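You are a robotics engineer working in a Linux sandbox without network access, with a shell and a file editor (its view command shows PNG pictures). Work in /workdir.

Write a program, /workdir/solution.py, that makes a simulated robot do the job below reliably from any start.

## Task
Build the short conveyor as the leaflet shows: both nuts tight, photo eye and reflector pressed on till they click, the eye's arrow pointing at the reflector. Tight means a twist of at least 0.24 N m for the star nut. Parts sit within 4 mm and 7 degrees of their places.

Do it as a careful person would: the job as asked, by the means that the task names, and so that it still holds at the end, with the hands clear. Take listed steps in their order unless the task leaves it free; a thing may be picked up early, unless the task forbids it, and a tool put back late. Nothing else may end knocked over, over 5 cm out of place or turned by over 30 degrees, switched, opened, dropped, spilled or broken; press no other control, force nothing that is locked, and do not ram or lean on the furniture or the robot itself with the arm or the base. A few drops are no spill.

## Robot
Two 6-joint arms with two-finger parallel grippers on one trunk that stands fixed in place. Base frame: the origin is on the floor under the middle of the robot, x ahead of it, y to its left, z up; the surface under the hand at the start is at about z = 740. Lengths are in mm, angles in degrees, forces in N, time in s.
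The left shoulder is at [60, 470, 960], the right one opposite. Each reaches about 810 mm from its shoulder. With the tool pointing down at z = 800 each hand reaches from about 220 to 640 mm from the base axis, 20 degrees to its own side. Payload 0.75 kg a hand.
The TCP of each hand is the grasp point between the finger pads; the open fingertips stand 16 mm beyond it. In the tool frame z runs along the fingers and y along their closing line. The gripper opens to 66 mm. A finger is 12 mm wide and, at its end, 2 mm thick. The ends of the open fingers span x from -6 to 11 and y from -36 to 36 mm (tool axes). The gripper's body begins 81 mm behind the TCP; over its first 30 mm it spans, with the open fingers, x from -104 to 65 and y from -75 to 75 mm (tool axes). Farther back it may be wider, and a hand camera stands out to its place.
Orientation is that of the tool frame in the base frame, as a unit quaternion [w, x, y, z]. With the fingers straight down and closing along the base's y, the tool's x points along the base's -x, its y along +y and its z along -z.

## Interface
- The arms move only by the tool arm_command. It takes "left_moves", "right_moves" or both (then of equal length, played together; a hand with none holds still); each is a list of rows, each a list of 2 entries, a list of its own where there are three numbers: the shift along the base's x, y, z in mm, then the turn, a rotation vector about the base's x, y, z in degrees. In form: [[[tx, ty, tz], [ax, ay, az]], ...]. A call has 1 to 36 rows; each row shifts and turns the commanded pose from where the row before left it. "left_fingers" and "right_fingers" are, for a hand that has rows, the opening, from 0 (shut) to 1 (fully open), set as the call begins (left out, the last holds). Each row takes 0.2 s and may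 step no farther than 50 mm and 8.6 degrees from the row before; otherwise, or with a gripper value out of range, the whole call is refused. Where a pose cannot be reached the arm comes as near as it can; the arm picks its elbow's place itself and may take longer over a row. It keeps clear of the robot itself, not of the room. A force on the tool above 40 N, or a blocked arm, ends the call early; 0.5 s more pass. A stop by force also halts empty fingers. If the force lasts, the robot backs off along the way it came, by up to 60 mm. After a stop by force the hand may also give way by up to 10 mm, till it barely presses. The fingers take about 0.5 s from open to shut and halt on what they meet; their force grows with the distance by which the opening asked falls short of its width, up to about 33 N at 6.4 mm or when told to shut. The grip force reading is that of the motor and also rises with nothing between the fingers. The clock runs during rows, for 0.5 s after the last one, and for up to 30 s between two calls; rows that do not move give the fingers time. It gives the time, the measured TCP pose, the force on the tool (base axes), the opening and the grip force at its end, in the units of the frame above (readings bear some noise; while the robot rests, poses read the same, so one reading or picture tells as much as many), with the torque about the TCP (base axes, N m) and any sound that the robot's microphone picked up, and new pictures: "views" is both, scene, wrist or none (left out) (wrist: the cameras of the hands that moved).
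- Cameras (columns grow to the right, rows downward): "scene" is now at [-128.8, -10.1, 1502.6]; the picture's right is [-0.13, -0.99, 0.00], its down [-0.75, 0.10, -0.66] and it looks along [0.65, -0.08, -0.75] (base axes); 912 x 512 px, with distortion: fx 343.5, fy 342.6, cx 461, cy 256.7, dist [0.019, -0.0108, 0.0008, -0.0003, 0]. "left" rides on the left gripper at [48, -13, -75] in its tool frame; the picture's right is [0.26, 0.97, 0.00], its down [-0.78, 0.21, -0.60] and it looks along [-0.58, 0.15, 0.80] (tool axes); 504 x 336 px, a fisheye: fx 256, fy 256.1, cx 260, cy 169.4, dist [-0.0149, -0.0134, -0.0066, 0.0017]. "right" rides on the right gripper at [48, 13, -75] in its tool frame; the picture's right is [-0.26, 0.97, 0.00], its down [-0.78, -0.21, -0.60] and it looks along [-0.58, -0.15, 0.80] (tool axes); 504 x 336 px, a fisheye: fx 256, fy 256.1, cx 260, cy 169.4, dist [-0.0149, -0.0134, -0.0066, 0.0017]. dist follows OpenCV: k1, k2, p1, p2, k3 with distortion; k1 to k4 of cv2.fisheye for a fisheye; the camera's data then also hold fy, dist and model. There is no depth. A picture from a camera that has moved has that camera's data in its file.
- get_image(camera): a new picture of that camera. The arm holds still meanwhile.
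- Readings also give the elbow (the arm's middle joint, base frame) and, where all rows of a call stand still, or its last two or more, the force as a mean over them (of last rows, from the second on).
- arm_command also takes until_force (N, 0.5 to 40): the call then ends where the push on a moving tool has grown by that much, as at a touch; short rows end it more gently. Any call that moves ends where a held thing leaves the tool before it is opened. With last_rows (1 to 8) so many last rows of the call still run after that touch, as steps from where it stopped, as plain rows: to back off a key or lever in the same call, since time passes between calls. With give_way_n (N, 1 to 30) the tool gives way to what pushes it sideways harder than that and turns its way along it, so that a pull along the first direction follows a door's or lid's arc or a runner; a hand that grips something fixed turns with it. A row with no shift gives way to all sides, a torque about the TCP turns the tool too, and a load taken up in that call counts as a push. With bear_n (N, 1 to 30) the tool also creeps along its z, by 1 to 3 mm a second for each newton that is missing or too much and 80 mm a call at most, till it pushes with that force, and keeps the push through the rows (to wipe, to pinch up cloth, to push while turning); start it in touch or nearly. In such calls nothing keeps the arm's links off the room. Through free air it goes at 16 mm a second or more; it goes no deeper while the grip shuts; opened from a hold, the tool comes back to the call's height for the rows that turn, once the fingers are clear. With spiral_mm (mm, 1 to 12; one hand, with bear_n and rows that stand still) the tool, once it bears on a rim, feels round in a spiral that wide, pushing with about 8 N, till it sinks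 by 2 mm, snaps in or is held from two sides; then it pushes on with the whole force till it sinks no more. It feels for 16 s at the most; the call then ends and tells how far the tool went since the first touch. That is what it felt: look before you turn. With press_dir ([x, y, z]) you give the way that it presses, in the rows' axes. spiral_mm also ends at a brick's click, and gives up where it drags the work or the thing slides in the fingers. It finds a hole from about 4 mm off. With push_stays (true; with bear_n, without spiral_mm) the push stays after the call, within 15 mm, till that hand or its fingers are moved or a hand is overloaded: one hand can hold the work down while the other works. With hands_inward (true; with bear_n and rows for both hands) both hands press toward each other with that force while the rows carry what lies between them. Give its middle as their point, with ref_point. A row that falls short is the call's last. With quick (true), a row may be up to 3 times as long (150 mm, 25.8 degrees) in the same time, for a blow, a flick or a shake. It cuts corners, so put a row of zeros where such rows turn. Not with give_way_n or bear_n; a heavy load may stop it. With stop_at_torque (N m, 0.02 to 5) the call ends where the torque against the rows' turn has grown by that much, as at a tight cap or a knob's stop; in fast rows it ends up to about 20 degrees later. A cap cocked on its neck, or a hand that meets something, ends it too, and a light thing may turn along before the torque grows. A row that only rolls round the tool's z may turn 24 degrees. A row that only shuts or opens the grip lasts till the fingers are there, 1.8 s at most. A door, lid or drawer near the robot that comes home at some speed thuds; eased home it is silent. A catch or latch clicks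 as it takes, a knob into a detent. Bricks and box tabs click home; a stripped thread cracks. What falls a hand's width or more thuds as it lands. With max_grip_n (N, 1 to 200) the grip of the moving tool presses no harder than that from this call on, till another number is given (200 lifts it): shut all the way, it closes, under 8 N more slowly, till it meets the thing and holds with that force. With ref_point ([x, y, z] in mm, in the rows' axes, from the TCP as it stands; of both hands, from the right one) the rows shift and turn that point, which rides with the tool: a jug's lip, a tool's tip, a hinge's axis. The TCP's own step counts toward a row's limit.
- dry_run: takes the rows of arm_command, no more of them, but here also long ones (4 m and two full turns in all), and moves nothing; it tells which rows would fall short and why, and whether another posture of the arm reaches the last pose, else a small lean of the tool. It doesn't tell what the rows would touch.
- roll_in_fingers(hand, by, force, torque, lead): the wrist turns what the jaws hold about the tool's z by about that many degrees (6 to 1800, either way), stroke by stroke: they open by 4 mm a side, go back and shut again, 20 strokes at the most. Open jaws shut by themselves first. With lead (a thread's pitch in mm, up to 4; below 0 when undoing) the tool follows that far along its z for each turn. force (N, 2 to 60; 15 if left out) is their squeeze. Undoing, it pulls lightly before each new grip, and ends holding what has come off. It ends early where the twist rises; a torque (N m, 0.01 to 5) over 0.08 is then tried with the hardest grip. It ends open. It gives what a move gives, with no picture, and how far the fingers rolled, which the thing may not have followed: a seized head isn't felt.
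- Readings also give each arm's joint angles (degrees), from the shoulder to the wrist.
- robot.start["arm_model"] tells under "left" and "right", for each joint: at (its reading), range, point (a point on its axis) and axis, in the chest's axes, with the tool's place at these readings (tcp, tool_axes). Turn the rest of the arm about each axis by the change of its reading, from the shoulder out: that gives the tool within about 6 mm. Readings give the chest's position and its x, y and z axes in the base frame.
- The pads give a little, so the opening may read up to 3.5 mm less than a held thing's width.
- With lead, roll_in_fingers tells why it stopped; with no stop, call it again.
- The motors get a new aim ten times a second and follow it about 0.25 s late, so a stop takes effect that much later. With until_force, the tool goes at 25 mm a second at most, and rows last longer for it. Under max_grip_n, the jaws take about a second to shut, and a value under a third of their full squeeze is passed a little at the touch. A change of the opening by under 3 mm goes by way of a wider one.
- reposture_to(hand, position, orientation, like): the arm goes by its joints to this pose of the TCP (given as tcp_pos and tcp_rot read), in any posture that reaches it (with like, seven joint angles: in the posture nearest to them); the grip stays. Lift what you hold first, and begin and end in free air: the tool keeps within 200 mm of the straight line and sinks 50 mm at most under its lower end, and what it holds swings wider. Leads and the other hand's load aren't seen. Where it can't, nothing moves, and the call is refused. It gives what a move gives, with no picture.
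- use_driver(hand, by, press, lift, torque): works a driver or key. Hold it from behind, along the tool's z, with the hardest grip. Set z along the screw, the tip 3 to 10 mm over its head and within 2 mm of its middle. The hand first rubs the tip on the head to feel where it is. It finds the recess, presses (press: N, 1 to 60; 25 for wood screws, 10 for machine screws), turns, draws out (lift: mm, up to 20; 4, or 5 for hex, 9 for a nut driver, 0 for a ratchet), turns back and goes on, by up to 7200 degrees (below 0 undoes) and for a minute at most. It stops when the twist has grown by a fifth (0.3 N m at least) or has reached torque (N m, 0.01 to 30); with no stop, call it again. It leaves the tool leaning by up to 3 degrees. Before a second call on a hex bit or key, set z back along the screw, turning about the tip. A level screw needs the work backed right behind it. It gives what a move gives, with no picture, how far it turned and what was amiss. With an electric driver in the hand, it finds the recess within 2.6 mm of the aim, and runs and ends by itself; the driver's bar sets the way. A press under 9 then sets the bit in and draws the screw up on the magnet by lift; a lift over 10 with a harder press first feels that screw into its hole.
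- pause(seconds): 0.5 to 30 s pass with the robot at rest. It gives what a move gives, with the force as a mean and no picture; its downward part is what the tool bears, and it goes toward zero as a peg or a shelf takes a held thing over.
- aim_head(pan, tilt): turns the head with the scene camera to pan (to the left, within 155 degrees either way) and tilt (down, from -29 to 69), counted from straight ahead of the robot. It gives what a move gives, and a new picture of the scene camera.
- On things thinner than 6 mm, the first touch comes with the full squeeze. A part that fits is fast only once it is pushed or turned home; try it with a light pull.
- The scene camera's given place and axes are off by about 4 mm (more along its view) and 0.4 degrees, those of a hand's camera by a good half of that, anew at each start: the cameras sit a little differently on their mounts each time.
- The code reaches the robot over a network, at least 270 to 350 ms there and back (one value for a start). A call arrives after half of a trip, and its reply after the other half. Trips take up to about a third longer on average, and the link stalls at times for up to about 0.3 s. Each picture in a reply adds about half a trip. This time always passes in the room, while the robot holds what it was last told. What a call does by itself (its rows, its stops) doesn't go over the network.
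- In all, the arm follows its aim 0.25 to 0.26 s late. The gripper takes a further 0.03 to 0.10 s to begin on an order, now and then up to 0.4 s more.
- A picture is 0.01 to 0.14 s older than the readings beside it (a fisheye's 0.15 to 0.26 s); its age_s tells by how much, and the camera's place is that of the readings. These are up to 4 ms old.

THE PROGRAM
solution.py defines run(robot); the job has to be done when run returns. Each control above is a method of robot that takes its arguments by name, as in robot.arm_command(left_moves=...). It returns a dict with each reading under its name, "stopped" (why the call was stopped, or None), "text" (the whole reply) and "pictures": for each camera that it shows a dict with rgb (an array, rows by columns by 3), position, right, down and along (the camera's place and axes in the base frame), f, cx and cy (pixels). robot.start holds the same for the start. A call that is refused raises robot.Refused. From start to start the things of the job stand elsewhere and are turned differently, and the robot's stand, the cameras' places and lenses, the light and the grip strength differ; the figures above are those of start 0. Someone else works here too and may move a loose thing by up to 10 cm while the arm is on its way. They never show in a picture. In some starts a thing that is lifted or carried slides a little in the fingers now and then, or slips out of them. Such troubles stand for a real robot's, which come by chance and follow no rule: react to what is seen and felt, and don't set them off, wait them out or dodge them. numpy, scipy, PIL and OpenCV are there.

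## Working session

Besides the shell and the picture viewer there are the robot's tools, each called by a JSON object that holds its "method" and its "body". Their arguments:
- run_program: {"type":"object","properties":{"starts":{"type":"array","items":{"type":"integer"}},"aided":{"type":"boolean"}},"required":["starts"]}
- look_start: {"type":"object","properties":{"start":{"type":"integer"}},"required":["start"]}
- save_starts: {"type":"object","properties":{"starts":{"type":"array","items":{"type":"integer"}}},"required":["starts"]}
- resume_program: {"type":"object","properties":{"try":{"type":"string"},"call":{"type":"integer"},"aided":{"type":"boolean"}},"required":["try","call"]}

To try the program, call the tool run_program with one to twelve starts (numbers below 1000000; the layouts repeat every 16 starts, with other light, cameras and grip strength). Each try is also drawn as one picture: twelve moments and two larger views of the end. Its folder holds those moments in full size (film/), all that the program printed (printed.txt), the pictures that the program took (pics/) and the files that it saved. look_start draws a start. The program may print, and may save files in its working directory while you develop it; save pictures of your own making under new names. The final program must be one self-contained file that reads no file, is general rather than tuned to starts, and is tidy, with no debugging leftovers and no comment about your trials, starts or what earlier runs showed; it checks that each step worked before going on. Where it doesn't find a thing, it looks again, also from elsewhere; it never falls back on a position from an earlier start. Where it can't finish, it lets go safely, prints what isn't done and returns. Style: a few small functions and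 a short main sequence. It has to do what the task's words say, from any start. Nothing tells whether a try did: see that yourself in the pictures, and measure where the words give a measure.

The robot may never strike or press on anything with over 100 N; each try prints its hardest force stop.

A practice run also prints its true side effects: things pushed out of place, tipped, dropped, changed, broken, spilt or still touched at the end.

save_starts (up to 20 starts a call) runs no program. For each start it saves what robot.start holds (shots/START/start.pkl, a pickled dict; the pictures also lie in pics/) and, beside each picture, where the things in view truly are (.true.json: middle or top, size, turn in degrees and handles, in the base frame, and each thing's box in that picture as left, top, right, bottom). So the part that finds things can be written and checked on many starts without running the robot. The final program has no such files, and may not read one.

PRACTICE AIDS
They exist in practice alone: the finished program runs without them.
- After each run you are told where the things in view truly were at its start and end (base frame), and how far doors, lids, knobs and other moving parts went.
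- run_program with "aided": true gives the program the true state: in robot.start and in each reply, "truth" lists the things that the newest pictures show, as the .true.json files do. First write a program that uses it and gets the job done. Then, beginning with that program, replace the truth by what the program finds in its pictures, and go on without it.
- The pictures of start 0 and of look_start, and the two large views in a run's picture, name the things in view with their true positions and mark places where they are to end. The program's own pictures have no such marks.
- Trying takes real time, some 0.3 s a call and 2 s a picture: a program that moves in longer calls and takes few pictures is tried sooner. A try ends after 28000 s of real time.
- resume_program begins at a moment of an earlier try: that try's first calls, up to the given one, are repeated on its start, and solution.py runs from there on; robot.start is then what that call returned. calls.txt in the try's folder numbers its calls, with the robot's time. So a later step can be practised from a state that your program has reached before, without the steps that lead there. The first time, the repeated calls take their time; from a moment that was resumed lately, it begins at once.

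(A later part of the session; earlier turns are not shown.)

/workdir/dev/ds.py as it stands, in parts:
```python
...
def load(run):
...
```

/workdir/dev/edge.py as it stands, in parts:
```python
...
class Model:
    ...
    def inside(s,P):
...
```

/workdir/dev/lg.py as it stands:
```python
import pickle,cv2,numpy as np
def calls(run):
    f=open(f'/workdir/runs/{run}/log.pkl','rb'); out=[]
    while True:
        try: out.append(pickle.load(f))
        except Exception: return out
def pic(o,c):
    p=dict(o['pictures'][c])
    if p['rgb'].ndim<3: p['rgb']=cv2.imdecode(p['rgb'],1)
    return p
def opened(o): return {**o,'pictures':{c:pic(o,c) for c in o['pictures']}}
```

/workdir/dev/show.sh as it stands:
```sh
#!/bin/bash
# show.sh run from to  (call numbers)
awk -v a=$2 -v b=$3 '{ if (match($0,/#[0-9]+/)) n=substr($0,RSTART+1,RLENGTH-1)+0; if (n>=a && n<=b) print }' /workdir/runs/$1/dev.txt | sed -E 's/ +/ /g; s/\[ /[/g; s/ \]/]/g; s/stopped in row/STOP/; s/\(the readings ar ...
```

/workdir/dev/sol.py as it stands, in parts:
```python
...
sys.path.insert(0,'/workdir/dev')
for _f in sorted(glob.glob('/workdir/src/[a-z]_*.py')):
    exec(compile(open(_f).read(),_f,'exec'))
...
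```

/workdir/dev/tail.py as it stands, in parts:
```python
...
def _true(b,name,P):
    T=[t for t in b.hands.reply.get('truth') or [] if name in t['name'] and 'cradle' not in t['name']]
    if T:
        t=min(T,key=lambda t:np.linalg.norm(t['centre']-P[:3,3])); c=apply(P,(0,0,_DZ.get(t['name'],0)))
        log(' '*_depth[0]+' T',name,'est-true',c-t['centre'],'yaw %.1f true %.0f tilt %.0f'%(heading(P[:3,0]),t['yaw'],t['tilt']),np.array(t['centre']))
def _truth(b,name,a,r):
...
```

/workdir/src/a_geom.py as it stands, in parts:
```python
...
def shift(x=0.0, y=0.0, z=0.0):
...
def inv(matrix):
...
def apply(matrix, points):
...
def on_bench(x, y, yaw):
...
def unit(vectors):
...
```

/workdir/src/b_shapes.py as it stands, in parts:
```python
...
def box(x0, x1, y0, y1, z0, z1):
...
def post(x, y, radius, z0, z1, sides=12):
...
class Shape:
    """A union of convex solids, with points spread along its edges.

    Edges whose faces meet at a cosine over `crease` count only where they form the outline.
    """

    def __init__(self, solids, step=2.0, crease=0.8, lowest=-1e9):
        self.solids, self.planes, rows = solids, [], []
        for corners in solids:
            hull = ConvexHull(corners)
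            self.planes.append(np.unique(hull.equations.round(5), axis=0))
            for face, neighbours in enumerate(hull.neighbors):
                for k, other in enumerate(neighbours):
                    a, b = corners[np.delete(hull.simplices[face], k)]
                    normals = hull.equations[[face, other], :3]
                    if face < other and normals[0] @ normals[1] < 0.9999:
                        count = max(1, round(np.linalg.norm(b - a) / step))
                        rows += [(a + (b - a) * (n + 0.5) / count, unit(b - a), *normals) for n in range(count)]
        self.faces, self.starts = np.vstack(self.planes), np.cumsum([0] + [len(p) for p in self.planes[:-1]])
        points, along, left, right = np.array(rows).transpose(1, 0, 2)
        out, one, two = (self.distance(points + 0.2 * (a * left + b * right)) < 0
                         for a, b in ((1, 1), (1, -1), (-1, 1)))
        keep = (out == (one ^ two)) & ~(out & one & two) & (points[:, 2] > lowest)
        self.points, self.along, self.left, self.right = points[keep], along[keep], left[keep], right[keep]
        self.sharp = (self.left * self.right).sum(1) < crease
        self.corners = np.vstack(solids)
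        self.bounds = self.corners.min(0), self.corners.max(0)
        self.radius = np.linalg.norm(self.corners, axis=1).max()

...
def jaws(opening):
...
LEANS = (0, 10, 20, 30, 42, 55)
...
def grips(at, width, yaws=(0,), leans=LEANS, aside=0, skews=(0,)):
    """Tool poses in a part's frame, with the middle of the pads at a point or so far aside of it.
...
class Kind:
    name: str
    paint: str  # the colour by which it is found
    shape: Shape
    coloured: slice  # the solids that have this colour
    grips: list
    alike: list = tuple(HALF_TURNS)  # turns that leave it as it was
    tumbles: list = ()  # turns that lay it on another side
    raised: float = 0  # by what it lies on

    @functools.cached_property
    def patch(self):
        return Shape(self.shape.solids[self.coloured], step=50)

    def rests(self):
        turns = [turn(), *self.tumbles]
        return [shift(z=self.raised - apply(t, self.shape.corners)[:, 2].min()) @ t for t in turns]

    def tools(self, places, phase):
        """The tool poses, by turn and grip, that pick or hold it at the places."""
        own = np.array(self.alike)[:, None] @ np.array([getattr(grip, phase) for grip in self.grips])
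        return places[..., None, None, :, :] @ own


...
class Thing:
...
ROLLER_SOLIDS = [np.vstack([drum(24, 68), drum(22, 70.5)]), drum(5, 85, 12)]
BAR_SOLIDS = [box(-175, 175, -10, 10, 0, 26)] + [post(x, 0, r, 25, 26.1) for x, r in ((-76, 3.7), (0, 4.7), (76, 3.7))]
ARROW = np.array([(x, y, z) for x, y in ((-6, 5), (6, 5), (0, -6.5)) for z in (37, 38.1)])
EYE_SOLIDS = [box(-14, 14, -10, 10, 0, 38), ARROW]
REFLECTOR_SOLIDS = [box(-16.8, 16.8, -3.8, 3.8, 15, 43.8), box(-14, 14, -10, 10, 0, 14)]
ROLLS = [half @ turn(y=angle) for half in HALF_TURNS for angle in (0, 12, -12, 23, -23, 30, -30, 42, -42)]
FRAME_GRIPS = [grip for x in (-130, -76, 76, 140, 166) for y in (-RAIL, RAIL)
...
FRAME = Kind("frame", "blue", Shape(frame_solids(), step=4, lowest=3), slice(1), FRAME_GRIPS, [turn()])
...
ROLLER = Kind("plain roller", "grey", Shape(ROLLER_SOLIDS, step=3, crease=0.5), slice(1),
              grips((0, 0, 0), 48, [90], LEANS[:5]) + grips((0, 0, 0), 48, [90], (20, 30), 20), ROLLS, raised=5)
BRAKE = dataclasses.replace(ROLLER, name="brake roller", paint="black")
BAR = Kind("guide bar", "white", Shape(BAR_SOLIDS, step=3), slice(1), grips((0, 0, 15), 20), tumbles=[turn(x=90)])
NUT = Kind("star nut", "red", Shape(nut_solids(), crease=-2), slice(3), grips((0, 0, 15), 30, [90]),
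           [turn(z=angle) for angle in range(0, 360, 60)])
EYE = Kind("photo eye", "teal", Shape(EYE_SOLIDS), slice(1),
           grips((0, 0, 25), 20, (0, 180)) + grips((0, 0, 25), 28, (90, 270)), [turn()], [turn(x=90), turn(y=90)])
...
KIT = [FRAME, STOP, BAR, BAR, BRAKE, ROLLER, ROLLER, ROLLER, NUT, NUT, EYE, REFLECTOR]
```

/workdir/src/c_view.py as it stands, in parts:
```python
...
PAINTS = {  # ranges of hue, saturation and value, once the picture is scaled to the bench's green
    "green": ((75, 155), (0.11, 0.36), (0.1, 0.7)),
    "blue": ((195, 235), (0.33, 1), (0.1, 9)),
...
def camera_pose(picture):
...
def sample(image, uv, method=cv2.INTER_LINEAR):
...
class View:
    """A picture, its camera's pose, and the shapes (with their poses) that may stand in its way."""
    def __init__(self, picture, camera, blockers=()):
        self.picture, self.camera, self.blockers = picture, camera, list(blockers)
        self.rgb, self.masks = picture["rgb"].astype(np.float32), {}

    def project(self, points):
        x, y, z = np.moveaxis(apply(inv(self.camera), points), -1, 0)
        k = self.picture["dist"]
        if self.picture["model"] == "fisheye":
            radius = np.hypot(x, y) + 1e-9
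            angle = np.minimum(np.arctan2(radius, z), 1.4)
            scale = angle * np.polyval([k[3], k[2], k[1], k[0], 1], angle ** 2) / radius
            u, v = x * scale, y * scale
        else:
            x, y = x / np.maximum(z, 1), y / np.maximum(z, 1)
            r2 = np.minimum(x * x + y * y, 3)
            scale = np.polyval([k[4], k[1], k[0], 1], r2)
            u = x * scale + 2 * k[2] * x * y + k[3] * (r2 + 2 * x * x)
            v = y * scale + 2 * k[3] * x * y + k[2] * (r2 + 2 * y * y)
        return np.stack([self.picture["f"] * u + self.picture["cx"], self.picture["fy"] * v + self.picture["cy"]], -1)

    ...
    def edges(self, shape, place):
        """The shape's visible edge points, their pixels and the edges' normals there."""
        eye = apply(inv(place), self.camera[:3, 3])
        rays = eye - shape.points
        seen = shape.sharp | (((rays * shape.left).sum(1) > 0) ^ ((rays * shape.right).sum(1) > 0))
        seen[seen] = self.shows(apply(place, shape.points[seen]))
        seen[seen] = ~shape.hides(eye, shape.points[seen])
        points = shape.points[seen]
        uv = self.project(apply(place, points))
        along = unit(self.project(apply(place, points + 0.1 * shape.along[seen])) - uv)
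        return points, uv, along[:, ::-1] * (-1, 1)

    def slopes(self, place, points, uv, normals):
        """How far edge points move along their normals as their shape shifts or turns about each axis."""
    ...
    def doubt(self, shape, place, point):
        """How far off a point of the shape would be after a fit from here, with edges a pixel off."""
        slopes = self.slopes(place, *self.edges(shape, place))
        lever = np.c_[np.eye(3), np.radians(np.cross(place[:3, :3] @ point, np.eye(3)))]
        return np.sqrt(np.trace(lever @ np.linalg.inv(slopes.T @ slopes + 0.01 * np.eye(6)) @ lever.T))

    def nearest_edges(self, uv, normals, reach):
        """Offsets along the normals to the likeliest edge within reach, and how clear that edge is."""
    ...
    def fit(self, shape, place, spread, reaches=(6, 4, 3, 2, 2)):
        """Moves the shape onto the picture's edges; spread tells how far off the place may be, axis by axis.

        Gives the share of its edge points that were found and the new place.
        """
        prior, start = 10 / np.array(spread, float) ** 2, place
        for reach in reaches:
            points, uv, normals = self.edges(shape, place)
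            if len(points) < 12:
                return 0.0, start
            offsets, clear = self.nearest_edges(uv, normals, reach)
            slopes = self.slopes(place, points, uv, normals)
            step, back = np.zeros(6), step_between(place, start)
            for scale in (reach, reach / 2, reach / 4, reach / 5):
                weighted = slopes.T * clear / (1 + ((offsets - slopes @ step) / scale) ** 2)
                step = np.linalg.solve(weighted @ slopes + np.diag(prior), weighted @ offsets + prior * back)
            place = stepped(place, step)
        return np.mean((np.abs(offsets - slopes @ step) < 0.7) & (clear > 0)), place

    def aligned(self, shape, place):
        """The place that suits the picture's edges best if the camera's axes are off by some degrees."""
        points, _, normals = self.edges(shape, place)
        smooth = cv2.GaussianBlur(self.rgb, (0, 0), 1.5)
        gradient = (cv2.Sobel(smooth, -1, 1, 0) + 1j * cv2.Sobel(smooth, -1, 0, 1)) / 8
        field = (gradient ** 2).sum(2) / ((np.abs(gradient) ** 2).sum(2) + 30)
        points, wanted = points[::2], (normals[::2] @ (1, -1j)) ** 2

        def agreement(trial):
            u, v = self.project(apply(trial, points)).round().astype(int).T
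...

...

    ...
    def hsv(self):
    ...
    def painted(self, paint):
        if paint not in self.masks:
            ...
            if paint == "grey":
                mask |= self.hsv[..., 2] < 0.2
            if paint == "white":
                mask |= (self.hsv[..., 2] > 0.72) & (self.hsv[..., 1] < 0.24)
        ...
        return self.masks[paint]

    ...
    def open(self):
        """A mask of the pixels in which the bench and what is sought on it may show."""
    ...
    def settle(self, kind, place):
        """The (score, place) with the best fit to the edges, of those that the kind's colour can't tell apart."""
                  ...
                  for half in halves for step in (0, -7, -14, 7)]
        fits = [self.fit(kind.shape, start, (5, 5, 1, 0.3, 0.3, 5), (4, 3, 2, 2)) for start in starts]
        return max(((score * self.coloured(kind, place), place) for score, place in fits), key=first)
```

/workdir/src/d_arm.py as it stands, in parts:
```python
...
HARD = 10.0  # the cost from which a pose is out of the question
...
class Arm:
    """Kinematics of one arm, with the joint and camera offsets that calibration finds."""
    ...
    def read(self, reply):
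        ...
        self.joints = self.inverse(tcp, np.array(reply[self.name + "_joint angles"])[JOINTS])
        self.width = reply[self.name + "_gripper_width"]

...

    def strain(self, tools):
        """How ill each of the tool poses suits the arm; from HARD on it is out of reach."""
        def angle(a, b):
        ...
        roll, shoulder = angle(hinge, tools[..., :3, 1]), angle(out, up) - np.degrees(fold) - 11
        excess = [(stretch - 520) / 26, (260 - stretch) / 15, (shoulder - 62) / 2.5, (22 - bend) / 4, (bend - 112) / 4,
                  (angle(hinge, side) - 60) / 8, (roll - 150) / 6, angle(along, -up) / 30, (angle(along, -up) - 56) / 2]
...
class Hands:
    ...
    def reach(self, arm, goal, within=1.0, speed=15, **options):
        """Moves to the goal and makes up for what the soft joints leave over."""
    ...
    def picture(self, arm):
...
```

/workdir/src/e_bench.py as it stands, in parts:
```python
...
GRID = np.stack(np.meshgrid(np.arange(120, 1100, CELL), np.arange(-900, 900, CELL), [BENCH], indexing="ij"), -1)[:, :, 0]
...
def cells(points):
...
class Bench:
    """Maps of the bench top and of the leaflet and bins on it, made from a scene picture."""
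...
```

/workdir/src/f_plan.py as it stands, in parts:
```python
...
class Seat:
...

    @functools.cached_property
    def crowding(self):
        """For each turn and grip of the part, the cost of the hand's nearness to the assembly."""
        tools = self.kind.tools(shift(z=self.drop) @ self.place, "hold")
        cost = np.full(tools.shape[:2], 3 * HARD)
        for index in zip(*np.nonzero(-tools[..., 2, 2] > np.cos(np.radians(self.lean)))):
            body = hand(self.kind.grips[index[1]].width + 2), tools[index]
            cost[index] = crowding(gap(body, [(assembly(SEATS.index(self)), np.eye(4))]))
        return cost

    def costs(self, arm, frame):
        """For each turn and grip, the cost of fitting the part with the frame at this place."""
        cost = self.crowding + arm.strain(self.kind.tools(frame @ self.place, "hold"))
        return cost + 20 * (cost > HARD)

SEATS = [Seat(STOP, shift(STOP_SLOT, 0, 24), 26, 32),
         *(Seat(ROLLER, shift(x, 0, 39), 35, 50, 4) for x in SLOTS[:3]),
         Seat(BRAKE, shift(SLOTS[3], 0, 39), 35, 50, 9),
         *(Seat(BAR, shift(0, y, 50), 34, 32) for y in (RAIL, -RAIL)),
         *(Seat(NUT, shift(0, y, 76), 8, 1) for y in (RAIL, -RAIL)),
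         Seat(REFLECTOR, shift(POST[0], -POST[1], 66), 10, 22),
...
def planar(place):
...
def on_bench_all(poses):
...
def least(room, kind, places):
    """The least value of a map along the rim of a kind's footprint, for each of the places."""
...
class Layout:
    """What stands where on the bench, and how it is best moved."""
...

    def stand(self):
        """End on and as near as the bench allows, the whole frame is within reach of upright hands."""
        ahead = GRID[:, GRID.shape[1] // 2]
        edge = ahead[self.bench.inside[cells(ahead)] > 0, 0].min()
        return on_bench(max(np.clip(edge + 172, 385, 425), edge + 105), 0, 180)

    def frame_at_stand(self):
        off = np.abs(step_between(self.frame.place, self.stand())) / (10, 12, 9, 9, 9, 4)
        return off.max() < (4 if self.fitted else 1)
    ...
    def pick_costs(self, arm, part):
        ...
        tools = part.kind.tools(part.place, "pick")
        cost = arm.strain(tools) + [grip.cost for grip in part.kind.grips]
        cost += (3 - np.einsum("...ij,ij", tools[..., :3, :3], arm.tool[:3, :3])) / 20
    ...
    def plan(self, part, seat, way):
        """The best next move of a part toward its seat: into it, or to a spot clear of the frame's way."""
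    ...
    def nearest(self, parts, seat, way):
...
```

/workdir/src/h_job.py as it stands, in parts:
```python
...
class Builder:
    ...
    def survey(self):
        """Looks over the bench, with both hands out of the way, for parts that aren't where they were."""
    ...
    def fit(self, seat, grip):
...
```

View /tmp/a.png

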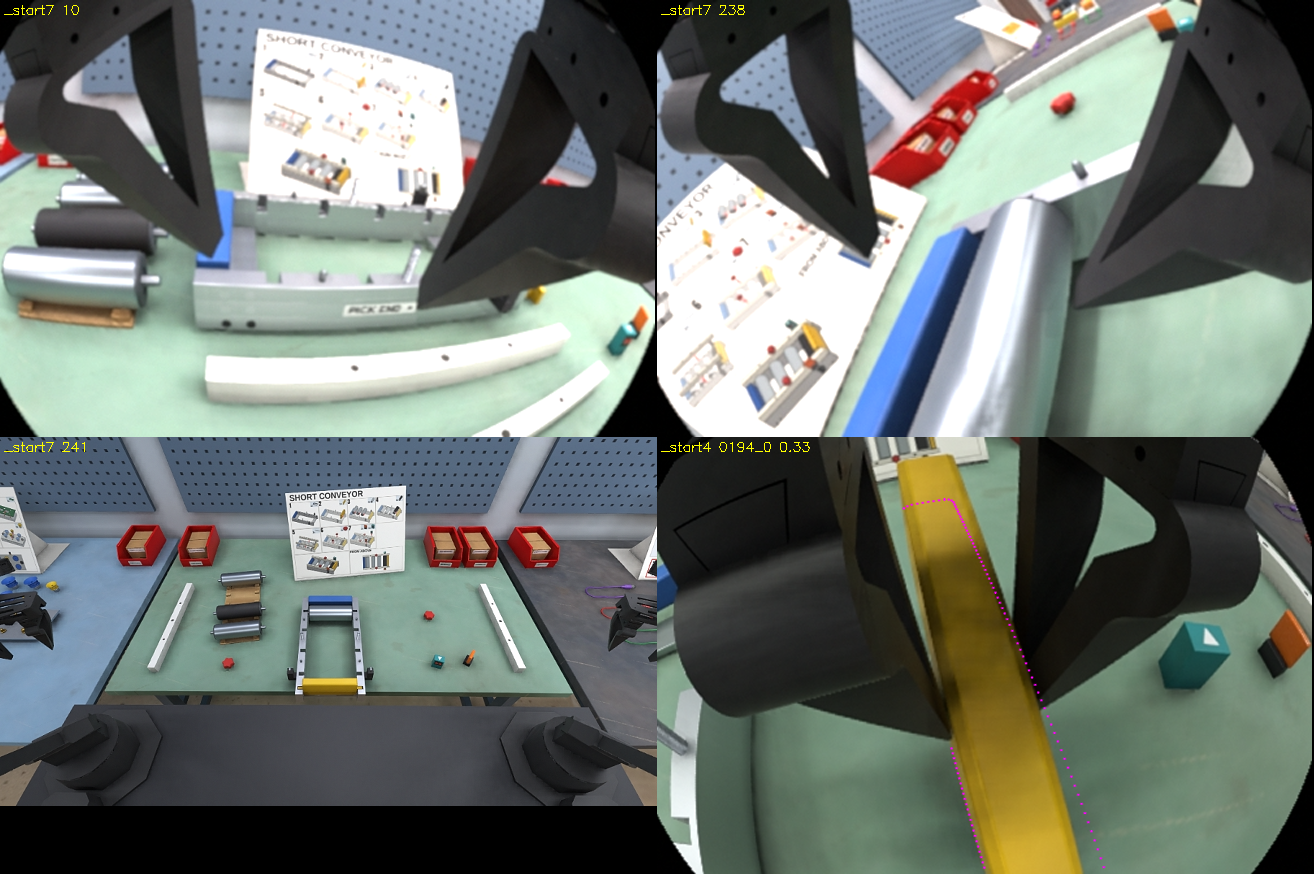

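```bash
cd /workdir/dev && cat > t26.py <<'E'
from sol import *
np.set_printoptions(precision=0)
for run in sys.argv[1:]:
    C=calls(run); o=[c[4] for c in C if 'scene' in c[4]['pictures']][-1]; p=pic(o,'scene'); v=View(p,camera_pose(p))
    t=[t for t in o['truth'] if 'frame' in t['name']][0]; F=on_bench(*t['centre'][:2],t['yaw'])
    sc,P=v.fit(FRAME.shape,v.settle(FRAME,F)[1],(5,5,1,.3,.3,5)); e=(F-P)[:3,3]
    xs=np.arange(190,300,4.); prof=np.mean([sample(v.rgb,v.project(np.c_[xs,xs*0+y,xs*0+740])[None])[0] for y in range(-220,-150,10)],0)
    g=prof[:,1]-prof[:,[0,2]].mean(1)
    print(run[-2:],t['centre'],'err',e[:2],'G',dict(zip((xs+e[0]).round().astype(int).tolist()[2:22],prof[2:22,1].round().astype(int).tolist())))
E
python3 t26.py 011_start{0,1,2,4,5,7}; for s in 0 1 2 4 5 7; do grep -A5 '>look_in_hand' ../runs/011_start$s/dev.txt | grep -E ' T (end|guide|star)' | sed -E 's/ +/ /g; s/yaw.*//; s/est-true//' | tr '\n' ';'; echo; done; ./show.sh 011_start4 168 179 | grep -E "fit 0| T|err" | cut -c1-100
```

```text
t0 [415.0, 3.0, 782.0] err [-0. -1.] G {198: 63, 202: 63, 206: 63, 210: 63, 214: 61, 218: 60, 222: 63, 226: 63, 230: 63, 234: 63, 238: 64, 242: 65, 246: 67, 250: 48, 254: 42, 258: 45, 262: 105, 266: 130, 270: 128, 274: 128}
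t1 [404.0, 5.0, 780.0] err [ 10. -11.] G {208: 64, 212: 64, 216: 64, 220: 65, 224: 62, 228: 79, 232: 78, 236: 78, 240: 77, 244: 78, 248: 79, 252: 72, 256: 49, 260: 50, 264: 63, 268: 135, 272: 135, 276: 134, 280: 132, 284: 131}
t2 [414.0, 1.0, 782.0] err [-3. -2.] G {195: 70, 199: 70, 203: 70, 207: 70, 211: 70, 215: 70, 219: 70, 223: 82, 227: 82, 231: 82, 235: 79, 239: 78, 243: 78, 247: 66, 251: 54, 255: 53, 259: 78, 263: 136, 267: 134, 271: 134}
t4 [380.0, 2.0, 782.0] err [ 1. -3.] G {199: 81, 203: 81, 207: 81, 211: 81, 215: 80, 219: 115, 223: 159, 227: 158, 231: 158, 235: 159, 239: 160, 243: 159, 247: 159, 251: 159, 255: 159, 259: 159, 263: 159, 267: 160, 271: 161, 275: 162}
t5 [411.0, 0.0, 782.0] err [-2. -4.] G {196: 65, 200: 66, 204: 65, 208: 65, 212: 64, 216: 64, 220: 64, 224: 64, 228: 63, 232: 62, 236: 61, 240: 60, 244: 61, 248: 48, 252: 38, 256: 38, 260: 67, 264: 125, 268: 129, 272: 130}
t7 [404.0, 4.0, 780.0] err [ 4. -1.] G {202: 79, 206: 79, 210: 79, 214: 79, 218: 78, 222: 84, 226: 83, 230: 83, 234: 82, 238: 82, 242: 83, 246: 88, 250: 58, 254: 59, 258: 62, 262: 147, 266: 152, 270: 154, 274: 154, 278: 154}
 T guide bar  [7.8 0.6 0.3] ; T guide bar  [-36.8 -0.8 4. ] ; T star nut  [ 3.7 -1.8 -1.4] ; T star nut  [ 3.7 -0.7 -1.1] ; T end stop  [ 4. -2.4 0.6] ; T end stop  [ 3.9 -1.4 -0.3] ;
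 T guide bar  [0.2 0.5 0.3] ; T guide bar  [ 3.1 -3.5 3.3] ; T star nut  [ 2.1 -1.3 -1.5] ; T star nut  [ 2.4 -1. 0.4] ; T end stop  [ 0.9 -3.2 1.4] ; T end stop  [ 0.8 -2.5 0.6] ;
 T guide bar  [-1.9 5. 2.6] ; T guide bar  [-10.3 4.7 0. ] ; T star nut  [-3. 2.6 1.3] ; T star nut  [-5.5 3.3 0.2] ; T end stop  [-2.6 2.3 1.9] ; T end stop  [-2.2 2.3 2.4] ;
 T guide bar  [1.4 2. 2. ] ; T guide bar  [-33.3 -1.9 0.7] ; T star nut  [-2.3 -1.9 0.2] ; T star nut  [-0.1 -1.5 -0.8] ; T end stop  [-1.8 -8.8 3.5] ; T end stop  [-2.6 -8.2 2.9] ;
 T guide bar  [-4.8 -3.3 3. ] ; T guide bar  [ 1.7 -4.2 3.4] ; T star nut  [-0.7 -1.4 -1. ] ; T star nut  [ 2. -2.5 -1.2] ; T end stop  [ 0.3 -0.2 -0.3] ; T end stop  [-0.1 -1. 0.1] ;
 T guide bar  [-1.5 0.7 3.7] ; T guide bar  [ 0.8 -1.5 1.8] ; T end stop  [0.8 0.6 1.1] ; T star nut  [ 1. -0.7 -1.4] ; T star nut  [ 1.2 -0.9 -2.1] ; T end stop  [ 0.8 -0.6 -0.2] ; T end stop  [ 0. -0.3 -0.3] ;
 . #168 z61 err [1.3 0.5 0.1 0. -0.1 -0.3] F [5. 2. 6.] w 36.0 
 . #169 z51 err [-0.2 0.2 -0.9 -0. 0.3 0.1] F [5. 1. 5.] w 36.0 
 . #171 z154 err [-2.8 -0.9 -4.7 -0.2 0.3 -0.] F [-1. -1. -10.] w 19.3 
 . #172 z154 err [-0.2 -1.3 0.5 -0. 0.1 -0.2] F [-7. -17. -3.] w 19.3 
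 . #173 z118 err [1.3 1.3 1.8 0.1 -0.2 0.5] F [3. 4. 5.] w 19.3 
 fit 0174_0 0.82 [-0.3 0.5 -0.8 -0. 0. 0.2]
 fit 0174_1 0.98 [-1.2 0.8 0.3 0.7 -0.6 0.]
 fit 0174_2 0.60 [-0.2 0.3 -2.5 -0.6 0.2 0.3]
 fit 0174_3 0.78 [-0.1 0.4 -0.2 -0.1 -0. 0.3]
 T end stop est-true [-1.8 -8.8 3.5] yaw 1.0 true -179 tilt 0 [224. -30. 839.]
 fit 0174_4 0.77 [-0.5 -1.4 0.1 0.1 -0.1 0.2]
 fit 0174_5 0.71 [-0.5 -1.4 -4.7 0.1 -0.2 0.2]
 fit 0174_6 0.48 [-0.4 -0.7 -1.9 0.2 0.3 0.1]
 T frame est-true [-2. -2.7 0.1] yaw -179.2 true -179 tilt 0 [380. 2. 782.]
 . #175 z129 err [-1. -2.1 -2.7 -0.3 -0. -0.1] F [-0. -3. -11.] w 19.3 
 . #176 z129 err [-0.2 0.3 2.2 0.1 -0.1 0.4] F [-6. -19. -2.] w 19.3 
 . #177 z114 err [0.6 2. 1.3 0.2 0.2 -0.3] F [1. 6. 5.] w 19.3 
 fit 0178_0 0.99 [-0.2 0.1 -0.2 0. 0.2 -0.]
 fit 0178_1 0.98 [0.8 0.1 2.8 0.4 0.6 0.1]
 fit 0178_2 1.00 [-1.2 0.1 -3.3 -0.3 -0.2 -0.1]
 fit 0178_3 0.46 [0. -0.1 -0.5 -0.2 0. 0.]
 T end stop est-true [-2.6 -8.2 2.9] yaw 0.6 true -179 tilt 1 [225. 8. 835.]
 fit 0178_4 0.77 [0.1 -0.5 0.3 0. -0. 0.]
 . #179 z108 err [-0.1 0.2 -1.5 0.2 -0. -0.2] F [3. 5. 4.] w 19.3 
```

```bash
cd /workdir/dev && ./show.sh 011_start0 43 66 | grep -E "fit 0| T|>(carry|look|put)|<pick" | cut -c1-140; ./show.sh 011_start4 43 66 | grep -E " T" | cut -c1-140;  python3 ov.py 011_start0 $(./show.sh 011_start0 43 66 | grep -oE "fit 0[0-9]+_0" | cut -c5- | tail -3) 011_start4 178_2
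```

```text
 >look_at #43 t173 left guide bar[303.9 -47.1 739.8 90.7 0.]
 fit 0044_0 1.00 [-0. 0.2 0.3 -0. -0. 0.]
 T guide bar est-true [3.7 -1.1 0.2] yaw 90.8 true -89 tilt 0 [297. -46. 753.]
 >look_at #45 t176 left guide bar[300.7 -47.2 740.2 90.8 0.]
 fit 0046_0 0.97 [-0. -0. 0.3 -0. -0.1 0.]
 T guide bar est-true [3.9 12.7 0.7] yaw 90.9 true -89 tilt 0 [297. -46. 753.]
 >look_at #47 t179 left guide bar[301. -33.3 740.7 90.9 0.1]
 fit 0048_0 0.85 [0.1 0. -0.2 0. -0.2 -0.]
 T guide bar est-true [3.8 26.6 0.5] yaw 90.9 true -89 tilt 0 [297. -46. 753.]
 >look_at #49 t181 left guide bar[300.9 -19.4 740.5 90.9 0.4]
 fit 0050_0 0.98 [0. -0. 0.2 -0. -0.1 -0.]
 T guide bar est-true [3.6 40.4 0.9] yaw 90.8 true -89 tilt 0 [297. -46. 753.]
 <pick plan(5.9 left g5 [300.5 -5.6 764.9 90.8 0.5] [520. 480. 0.])
 >put_down #54 t189 [520. 480. 740. 0. 0.]
 >look_in_hand #57 t198
 fit 0058_0 0.82 [-0.1 -0.3 -1.1 -0.4 -0. -0.1]
 fit 0058_1 0.91 [-0. -0.4 1.8 -0.8 0.3 -0.1]
 fit 0058_2 0.79 [-0. -0.1 -3.6 0.1 -0.5 0.1]
 fit 0058_3 0.57 [0.1 0. -4. 0.1 -2.1 0.1]
 T guide bar est-true [-36.8 -0.8 4.] yaw 0.4 true 0 tilt 1 [557. 481. 780.]
 >carry #64 t210 star nut[557. -303.9 740. 4. 0.] seat8 
 >look_at #65 t217 right star nut[557. -303.9 740. 4. 0.]
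 fit 0066_0 0.34 [-0.3 -0.2 -0.1 0. -0. -0.1]
 fit 0066_1 0.96 [0.1 0. -0.4 0. -0. -0.1]
 T star nut est-true [5.3 -0.4 -0.5] yaw -8.6 true -129 tilt 0 [553. -305. 750.]
 T guide bar est-true [-0.8 -2.3 0.5] yaw 93.2 true -86 tilt 0 [341. -12. 753.]
 T guide bar est-true [-1.9 11.6 1.7] yaw 93.2 true -86 tilt 0 [341. -12. 753.]
 T guide bar est-true [-2.1 18.5 1.9] yaw 93.2 true -86 tilt 0 [341. -12. 753.]
 T guide bar est-true [-3.1 32.3 2.] yaw 93.2 true -86 tilt 0 [341. -12. 753.]
 T guide bar est-true [-33.3 -1.9 0.7] yaw 0.4 true 1 tilt 0 [503. 542. 782.]
```

View /tmp/a.png

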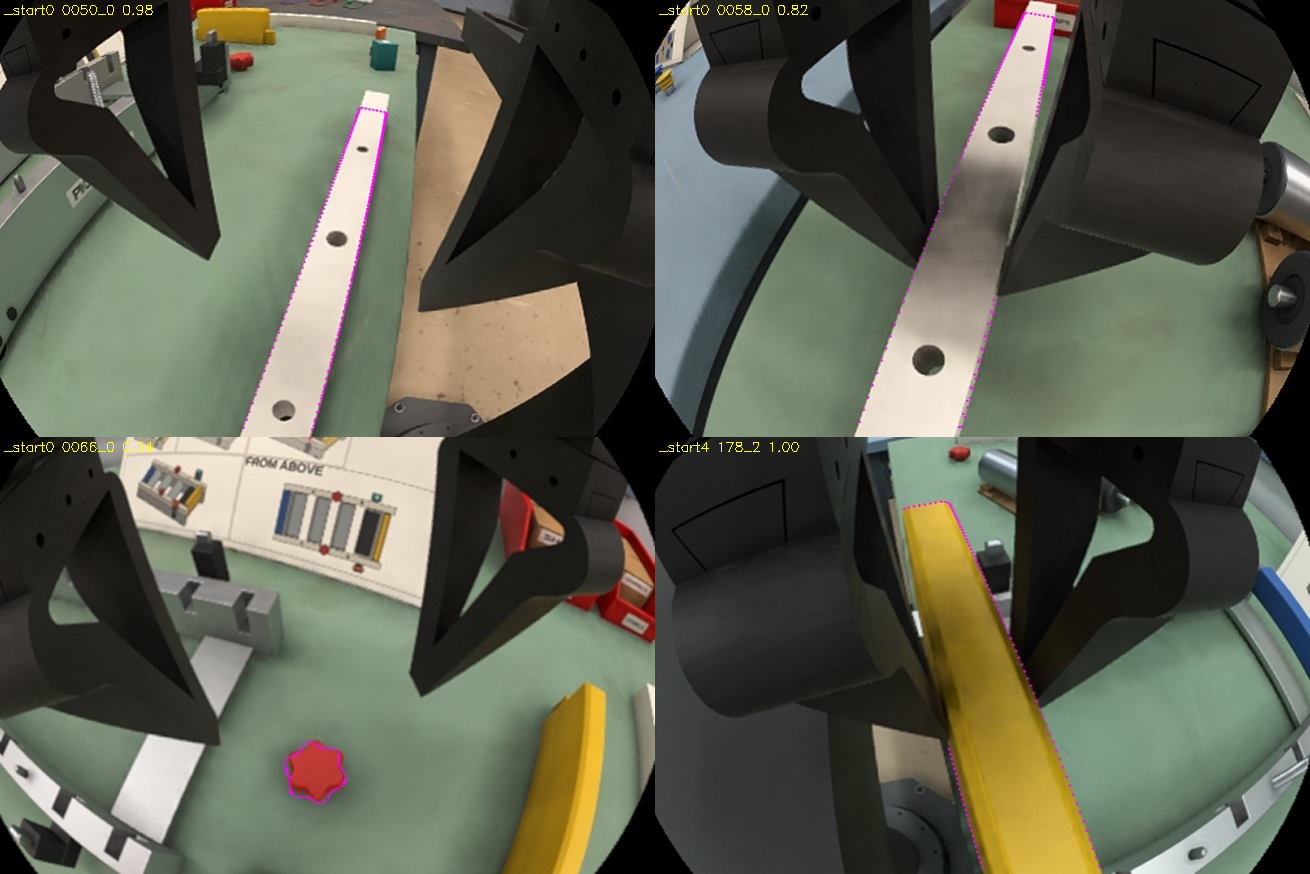

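```bash
cd /workdir && python3 - <<'E'
def sub(p,*pairs):
    p='/workdir/src/'+p; s=open(p).read()
    for a,b in zip(pairs[::2],pairs[1::2]):
        assert a in s,(p,a)
        s=s.replace(a,b)
    open(p,'w').write(s)
open('/workdir/dev/ed.py','w').write('''def sub(p,*pairs):
    p='/workdir/'+('' if '/' in p else 'src/')+p; s=open(p).read()
    for a,b in zip(pairs[::2],pairs[1::2]):
        assert a in s,(p,a)
        s=s.replace(a,b)
    open(p,'w').write(s)
def between(p,a,b,new):
    p='/workdir/'+('' if '/' in p else 'src/')+p; s=open(p).read(); i=s.index(a); j=s.index(b,i) if b else len(s)
    open(p,'w').write(s[:i]+new+s[j:])
''')
sub('b_shapes.py',
'''    Edges whose faces meet at a cosine over `crease` count only where they form the outline.
''','''    Edges whose faces meet at a cosine over `crease` count only where they form the outline.
    Marks are polygons drawn on its faces.
''',
'''lowest=-1e9):
        self.solids, self.planes, rows = solids, [], []
''','''lowest=-1e9, marks=()):
        def spread(a, b, left, right):
            count = max(1, round(np.linalg.norm(b - a) / step))
            return [(a + (b - a) * (n + 0.5) / count, unit(b - a), left, right) for n in range(count)]

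        self.solids, self.planes, rows = solids, [], []
''',
'''                    a, b = corners[np.delete(hull.simplices[face], k)]
''','',
'''                        count = max(1, round(np.linalg.norm(b - a) / step))
                        rows += [(a + (b - a) * (n + 0.5) / count, unit(b - a), *normals) for n in range(count)]
''','''                        rows += spread(*corners[np.delete(hull.simplices[face], k)], *normals)
''',
'''        self.points, self.along, self.left, self.right = points[keep], along[keep], left[keep], right[keep]
        self.sharp = (self.left * self.right).sum(1) < crease
''','''        rows = list(itertools.compress(rows, keep))
        for mark in marks:
            for a, b in zip(mark, np.roll(mark, 1, 0)):
                rows += spread(a, b, np.ones(3), -np.ones(3))
        self.points, self.along, self.left, self.right = np.array(rows).transpose(1, 0, 2)
        self.sharp = (self.left * self.right).sum(1) < crease
''',
'''BAR_SOLIDS = [box(-175, 175, -10, 10, 0, 26)] + [post(x, 0, r, 25, 26.1) for x, r in ((-76, 3.7), (0, 4.7), (76, 3.7))]
ARROW = np.array([(x, y, z) for x, y in ((-6, 5), (6, 5), (0, -6.5)) for z in (37, 38.1)])
EYE_SOLIDS = [box(-14, 14, -10, 10, 0, 38), ARROW]
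''','''BAR_HOLES = [post(x, 0, r, z, z, 16)[:16] for x, r in ((-76, 3.7), (0, 4.7), (76, 3.7)) for z in (0, 26)]
ARROW = np.array([(-6, 5, 38), (6, 5, 38), (0, -6.5, 38)])
''',
'Shape(BAR_SOLIDS, step=3)','Shape([box(-175, 175, -10, 10, 0, 26)], step=3, marks=BAR_HOLES)',
'Shape(EYE_SOLIDS)','Shape([box(-14, 14, -10, 10, 0, 38)], marks=[ARROW])',
'''    raised: float = 0  # by what it lies on
''','''    raised: float = 0  # by what it lies on
    weight: float = 0.1  # in kg
''',
'''grips((0, 0, 0), 48, [90], LEANS[:5]) + grips((0, 0, 0), 48, [90], (20, 30), 20), ROLLS, raised=5)''',
'''grips((0, 0, 0), 48, [90], LEANS[:5]), ROLLS, raised=5, weight=0.47)''',
'(0, 12, -12, 23, -23, 30, -30, 42, -42)','(0, 12, -12, 23, -23, 30, -30, 36, -36, 42, -42, 48, -48)')
sub('c_view.py',
'"green": ((75, 155), (0.11, 0.36), (0.1, 0.7))','"green": ((75, 155), (0.11, 0.36), (0.3, 0.7))',
'''                mask |= self.hsv[..., 2] < 0.2
''','''                mask |= (self.hsv[..., 2] < 0.2) | (np.abs(self.hsv[..., 0] - 225) < 40) & (self.hsv[..., 1] < 0.28)
''',
'''        """The shape's visible edge points, their pixels and the edges' normals there."""''',
'''        """The shape's visible edge points, their pixels, the edges' normals there, and their directions."""''',
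'''        return points, uv, along[:, ::-1] * (-1, 1)''','''        return points, uv, along[:, ::-1] * (-1, 1), shape.along[seen]''',
'self.slopes(place, *self.edges(shape, place))','self.slopes(place, *self.edges(shape, place)[:3])',
'''            points, uv, normals = self.edges(shape, place)
            if len''','''            points, uv, normals, along = self.edges(shape, place)
            if len''',
'''        return np.mean((np.abs(offsets - slopes @ step) < 0.7) & (clear > 0)), place''',
'''        axis = np.abs(along).argmax(1)
        found = (np.abs(offsets - slopes @ step) < 0.7) & (clear > 0)
        return np.average(found, weights=np.bincount(axis)[axis] ** -0.5), place''',
'''        Gives the share of its edge points that were found and the new place.''',
'''        Gives the share of its edge points that were found, in which rare directions count more, and the new place.''',
'points, _, normals = self.edges(shape, place)','points, _, normals, _ = self.edges(shape, place)',
'''        fits = [self.fit(kind.shape, start, (5, 5, 1, 0.3, 0.3, 5), (4, 3, 2, 2)) for start in starts]
''','''        fits = [self.fit(kind.shape, start, (5, 5, 1, 0.3, 0.3, 5), (6, 4, 3, 2, 2)[self.is_scene:]) for start in starts]
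''',
'''        self.rgb, self.masks = picture["rgb"].astype(np.float32), {}
''','''        self.rgb, self.masks = picture["rgb"].astype(np.float32), {}
        self.is_scene = picture["model"] != "fisheye"
''')
s=open('/workdir/src/c_view.py').read().replace('if self.picture["model"] == "fisheye":','if not self.is_scene:'); open('/workdir/src/c_view.py','w').write(s)
sub('d_arm.py',
'''    def strain(self, tools):
        """How ill each of the tool poses suits the arm; from HARD on it is out of reach."""''',
'''    def strain(self, tools, weight=0.0):
        """How ill each of the tool poses suits the arm with a load; from HARD on it is out of reach."""''',
'''        excess = [(stretch - 520) / 26,''','''        torque = (1.1 * np.linalg.norm(reach[..., :2], axis=-1)
                  + (0.25 + weight) * np.linalg.norm((tools[..., :3, 3] - self.shoulder)[..., :2], axis=-1))
        excess = [(torque - 960) / 24, (stretch - 520) / 24,''')
sub('f_plan.py',
'arm.strain(self.kind.tools(frame @ self.place, "hold"))','arm.strain(self.kind.tools(frame @ self.place, "hold"), self.kind.weight)',
'cost = arm.strain(tools) + [grip.cost','cost = arm.strain(tools, part.kind.weight) + [grip.cost',
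'''    def stand(self):
        """End on and as near as the bench allows, the whole frame is within reach of upright hands."""
        ahead = GRID[:, GRID.shape[1] // 2]
        edge = ahead[self.bench.inside[cells(ahead)] > 0, 0].min()
        return on_bench(max(np.clip(edge + 172, 385, 425), edge + 105), 0, 180)
''','''    @functools.cached_property
    def stand(self):
        """The place on the bench at which all the frame's seats are best within reach."""
        places = on_bench_all(itertools.product(range(375, 480, 10), range(-45, 46, 15), (170, 180, 190, 200)))
        overhang = -least(self.bench.inside, FRAME, places)
        cost = 3 * (overhang > 18) + overhang.clip(0) / 40 + 100 * (overhang > 85)
        cost += 60 / least(self.cradle, FRAME, places).clip(1, None)
        for seat in SEATS:
            arms = self.arms
            if seat.kind.raised:
                arms = [min(arms, key=lambda arm: self.cradle[cells(arm.shoulder)])]
            cost += np.min([seat.costs(arm, places).min((1, 2)) for arm in arms], axis=0)
        return places[cost.argmin()]
''','self.stand()','self.stand')
E
cd dev && cat > t27.py <<'E'
from sol import *
# bar holes / arrow size from pictures
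def refit(run,n,k,shape,spread,start=None):
    C=calls(run); cam,P0,P,sc,tag,uv=pickle.load(open(f'/workdir/runs/{run}/ov/{n:04d}_{k}.pkl','rb')); o=C[n][4]; a=list(o['pictures'])[0]
    arm=Arm(a,opened(C[0][4])); v=View(pic(o,a),cam,[(jaws(round(o[a+'_gripper_width'])),cam@inv(arm.mount))])
    return v,P
for run,n,k,dx in(('011_start0',58,0,36),('011_start0',50,0,-40),('011_start0',44,0,0)):
    v,P=refit(run,n,k,None,None)
    sc,P=max((v.fit(BAR.shape,P@shift(x=x),(3,3,3,2,2,2),(8,6,4,3,2,2)) for x in(dx,-dx,dx+4,-dx+4,dx-4,-dx-4)),key=first)
    pts,uv,nr,_=v.edges(BAR.shape,P); off,cl=v.nearest_edges(uv,nr,3); out=[]
    for x in(-76,0,76):
        m=(np.abs(pts[:,0]-x)<5)&(np.abs(pts[:,1])<5)&(cl>0)
        if m.sum()>8:
            rad=pts[m]-(x,0,26); d=((v.project(apply(P,pts[m]+.1*unit(rad)))-uv[m])*nr[m]).sum(1)*10
            out.append((x,m.sum(),round(np.linalg.norm(rad,axis=1).mean()+np.median(off[m]/d),2)))
    print(n,round(sc,2),out)
E
python3 t27.py | sed 's/np\.[a-z]*64//g'; cat > t28.py <<'E'
from sol import *
np.set_printoptions(precision=0)
K={k.name:k for k in KIT}
def lean(T): return np.degrees(np.arccos(np.clip(-T[2,2],-1,1)))
W=pickle.load(open('/tmp/survey.pkl','rb'))
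for s in map(int,sys.argv[1:]):
    L=calls(f'008_start{s}'); st=opened(L[0][4]); arms=[Arm(n,st) for n in('left','right')]
    p=pic([c[4] for c in L if c[1]=='scene'][0],'scene'); b=Bench(View(p,camera_pose(p))); T=[Thing(K[n],P) for n,P in W[s]]; t0=time.time()
    lay=Layout(arms,b,T); F=lay.stand; lay.frame.place=F; out=[]
    for seat in SEATS:
        if seat.kind.raised:
            part=lay.nearest(lay.parts,seat,[F]); p=lay.plan(part,seat,[F]); lay.parts.remove(part); out.append(f'{part.place[0,3]:.0f}:{p.cost:.1f}/{lean(p.pick):.0f}')
        else: out.append('%.1f'%min(seat.costs(a,F).min() for a in arms))
    print(s,'edge',GRID[b.inside[:,225]>0,225,0].min(),planar(F),'over %.0f'%-least(b.inside,FRAME,F),'cradle %.0f'%least(lay.cradle,FRAME,F),*out,'%.0fs'%(time.time()-t0))
E
python3 t28.py 0 1 2 3 4 5 6 7 8 9 13 14
```

```text
58 0.87 [(0, (16), (4.47)), (76, (16), (3.18))]
50 0.98 [(-76, (16), (3.33)), (0, (16), (4.47)), (76, (16), (3.53))]
44 1.0 [(-76, (16), (3.15)), (0, (16), (4.54))]
0 edge 256.0 [375.  30. 180.] over 56 cradle 48 0.1 524:4.8/10 603:1.7/25 387:4.4/31 445:2.9/0 1.2 1.1 1.0 0.8 0.4 0.7 27s
1 edge 252.0 [ 375.   30. -170.] over 64 cradle 160 0.0 416:3.9/23 572:1.3/10 651:1.9/30 493:3.0/0 1.4 1.2 1.4 0.8 0.3 0.7 5s
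2 edge 256.0 [375.  15. 180.] over 60 cradle 20 0.1 403:7.2/20 556:2.0/10 634:2.8/31 480:3.2/0 1.1 1.1 0.8 0.8 0.4 0.7 6s
3 edge 260.0 [ 375.   30. -170.] over 72 cradle 140 0.0 413:3.9/23 574:1.2/10 655:2.6/30 493:3.0/0 1.4 1.2 1.4 0.8 0.3 0.7 7s
4 edge 216.0 [375.  30. 180.] over 16 cradle 72 0.1 584:4.6/10 508:1.2/16 377:2.7/30 434:2.8/0 1.2 1.1 1.0 0.8 0.4 0.7 8s
5 edge 260.0 [ 375.   30. -170.] over 72 cradle 117 0.0 403:3.8/20 549:1.2/10 620:1.1/23 477:2.9/0 1.4 1.2 1.4 0.8 0.3 0.7 5s
6 edge 216.0 [375.  45. 180.] over 16 cradle 118 0.1 315:3.7/10 475:1.4/10 551:0.5/0 393:2.9/0 1.5 1.1 1.6 0.8 0.4 0.7 7s
7 edge 252.0 [ 375.   30. -170.] over 64 cradle 60 0.0 454:3.8/23 610:4.3/16 674:9.2/37 532:2.9/0 1.4 1.2 1.4 0.8 0.3 0.7 5s
8 edge 252.0 [ 375.   30. -170.] over 64 cradle 160 0.0 348:4.0/20 582:1.3/10 505:0.7/12 426:3.0/0 1.4 1.2 1.4 0.8 0.3 0.7 8s
9 edge 252.0 [375.  30. 180.] over 52 cradle 40 0.1 435:4.5/16 589:2.4/16 664:6.2/37 511:2.8/0 1.2 1.1 1.0 0.8 0.4 0.7 5s
13 edge 256.0 [ 375.   30. -170.] over 68 cradle 183 0.0 442:3.8/23 602:2.0/16 681:5.5/36 521:3.0/0 1.4 1.2 1.4 0.8 0.3 0.7 5s
14 edge 348.0 [445.  45. 180.] over 76 cradle 24 0.1 478:35.8/16 637:32.5/37 698:36.9/46 556:4.3/16 2.4 1.1 8.1 0.8 0.4 0.7 4s
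```

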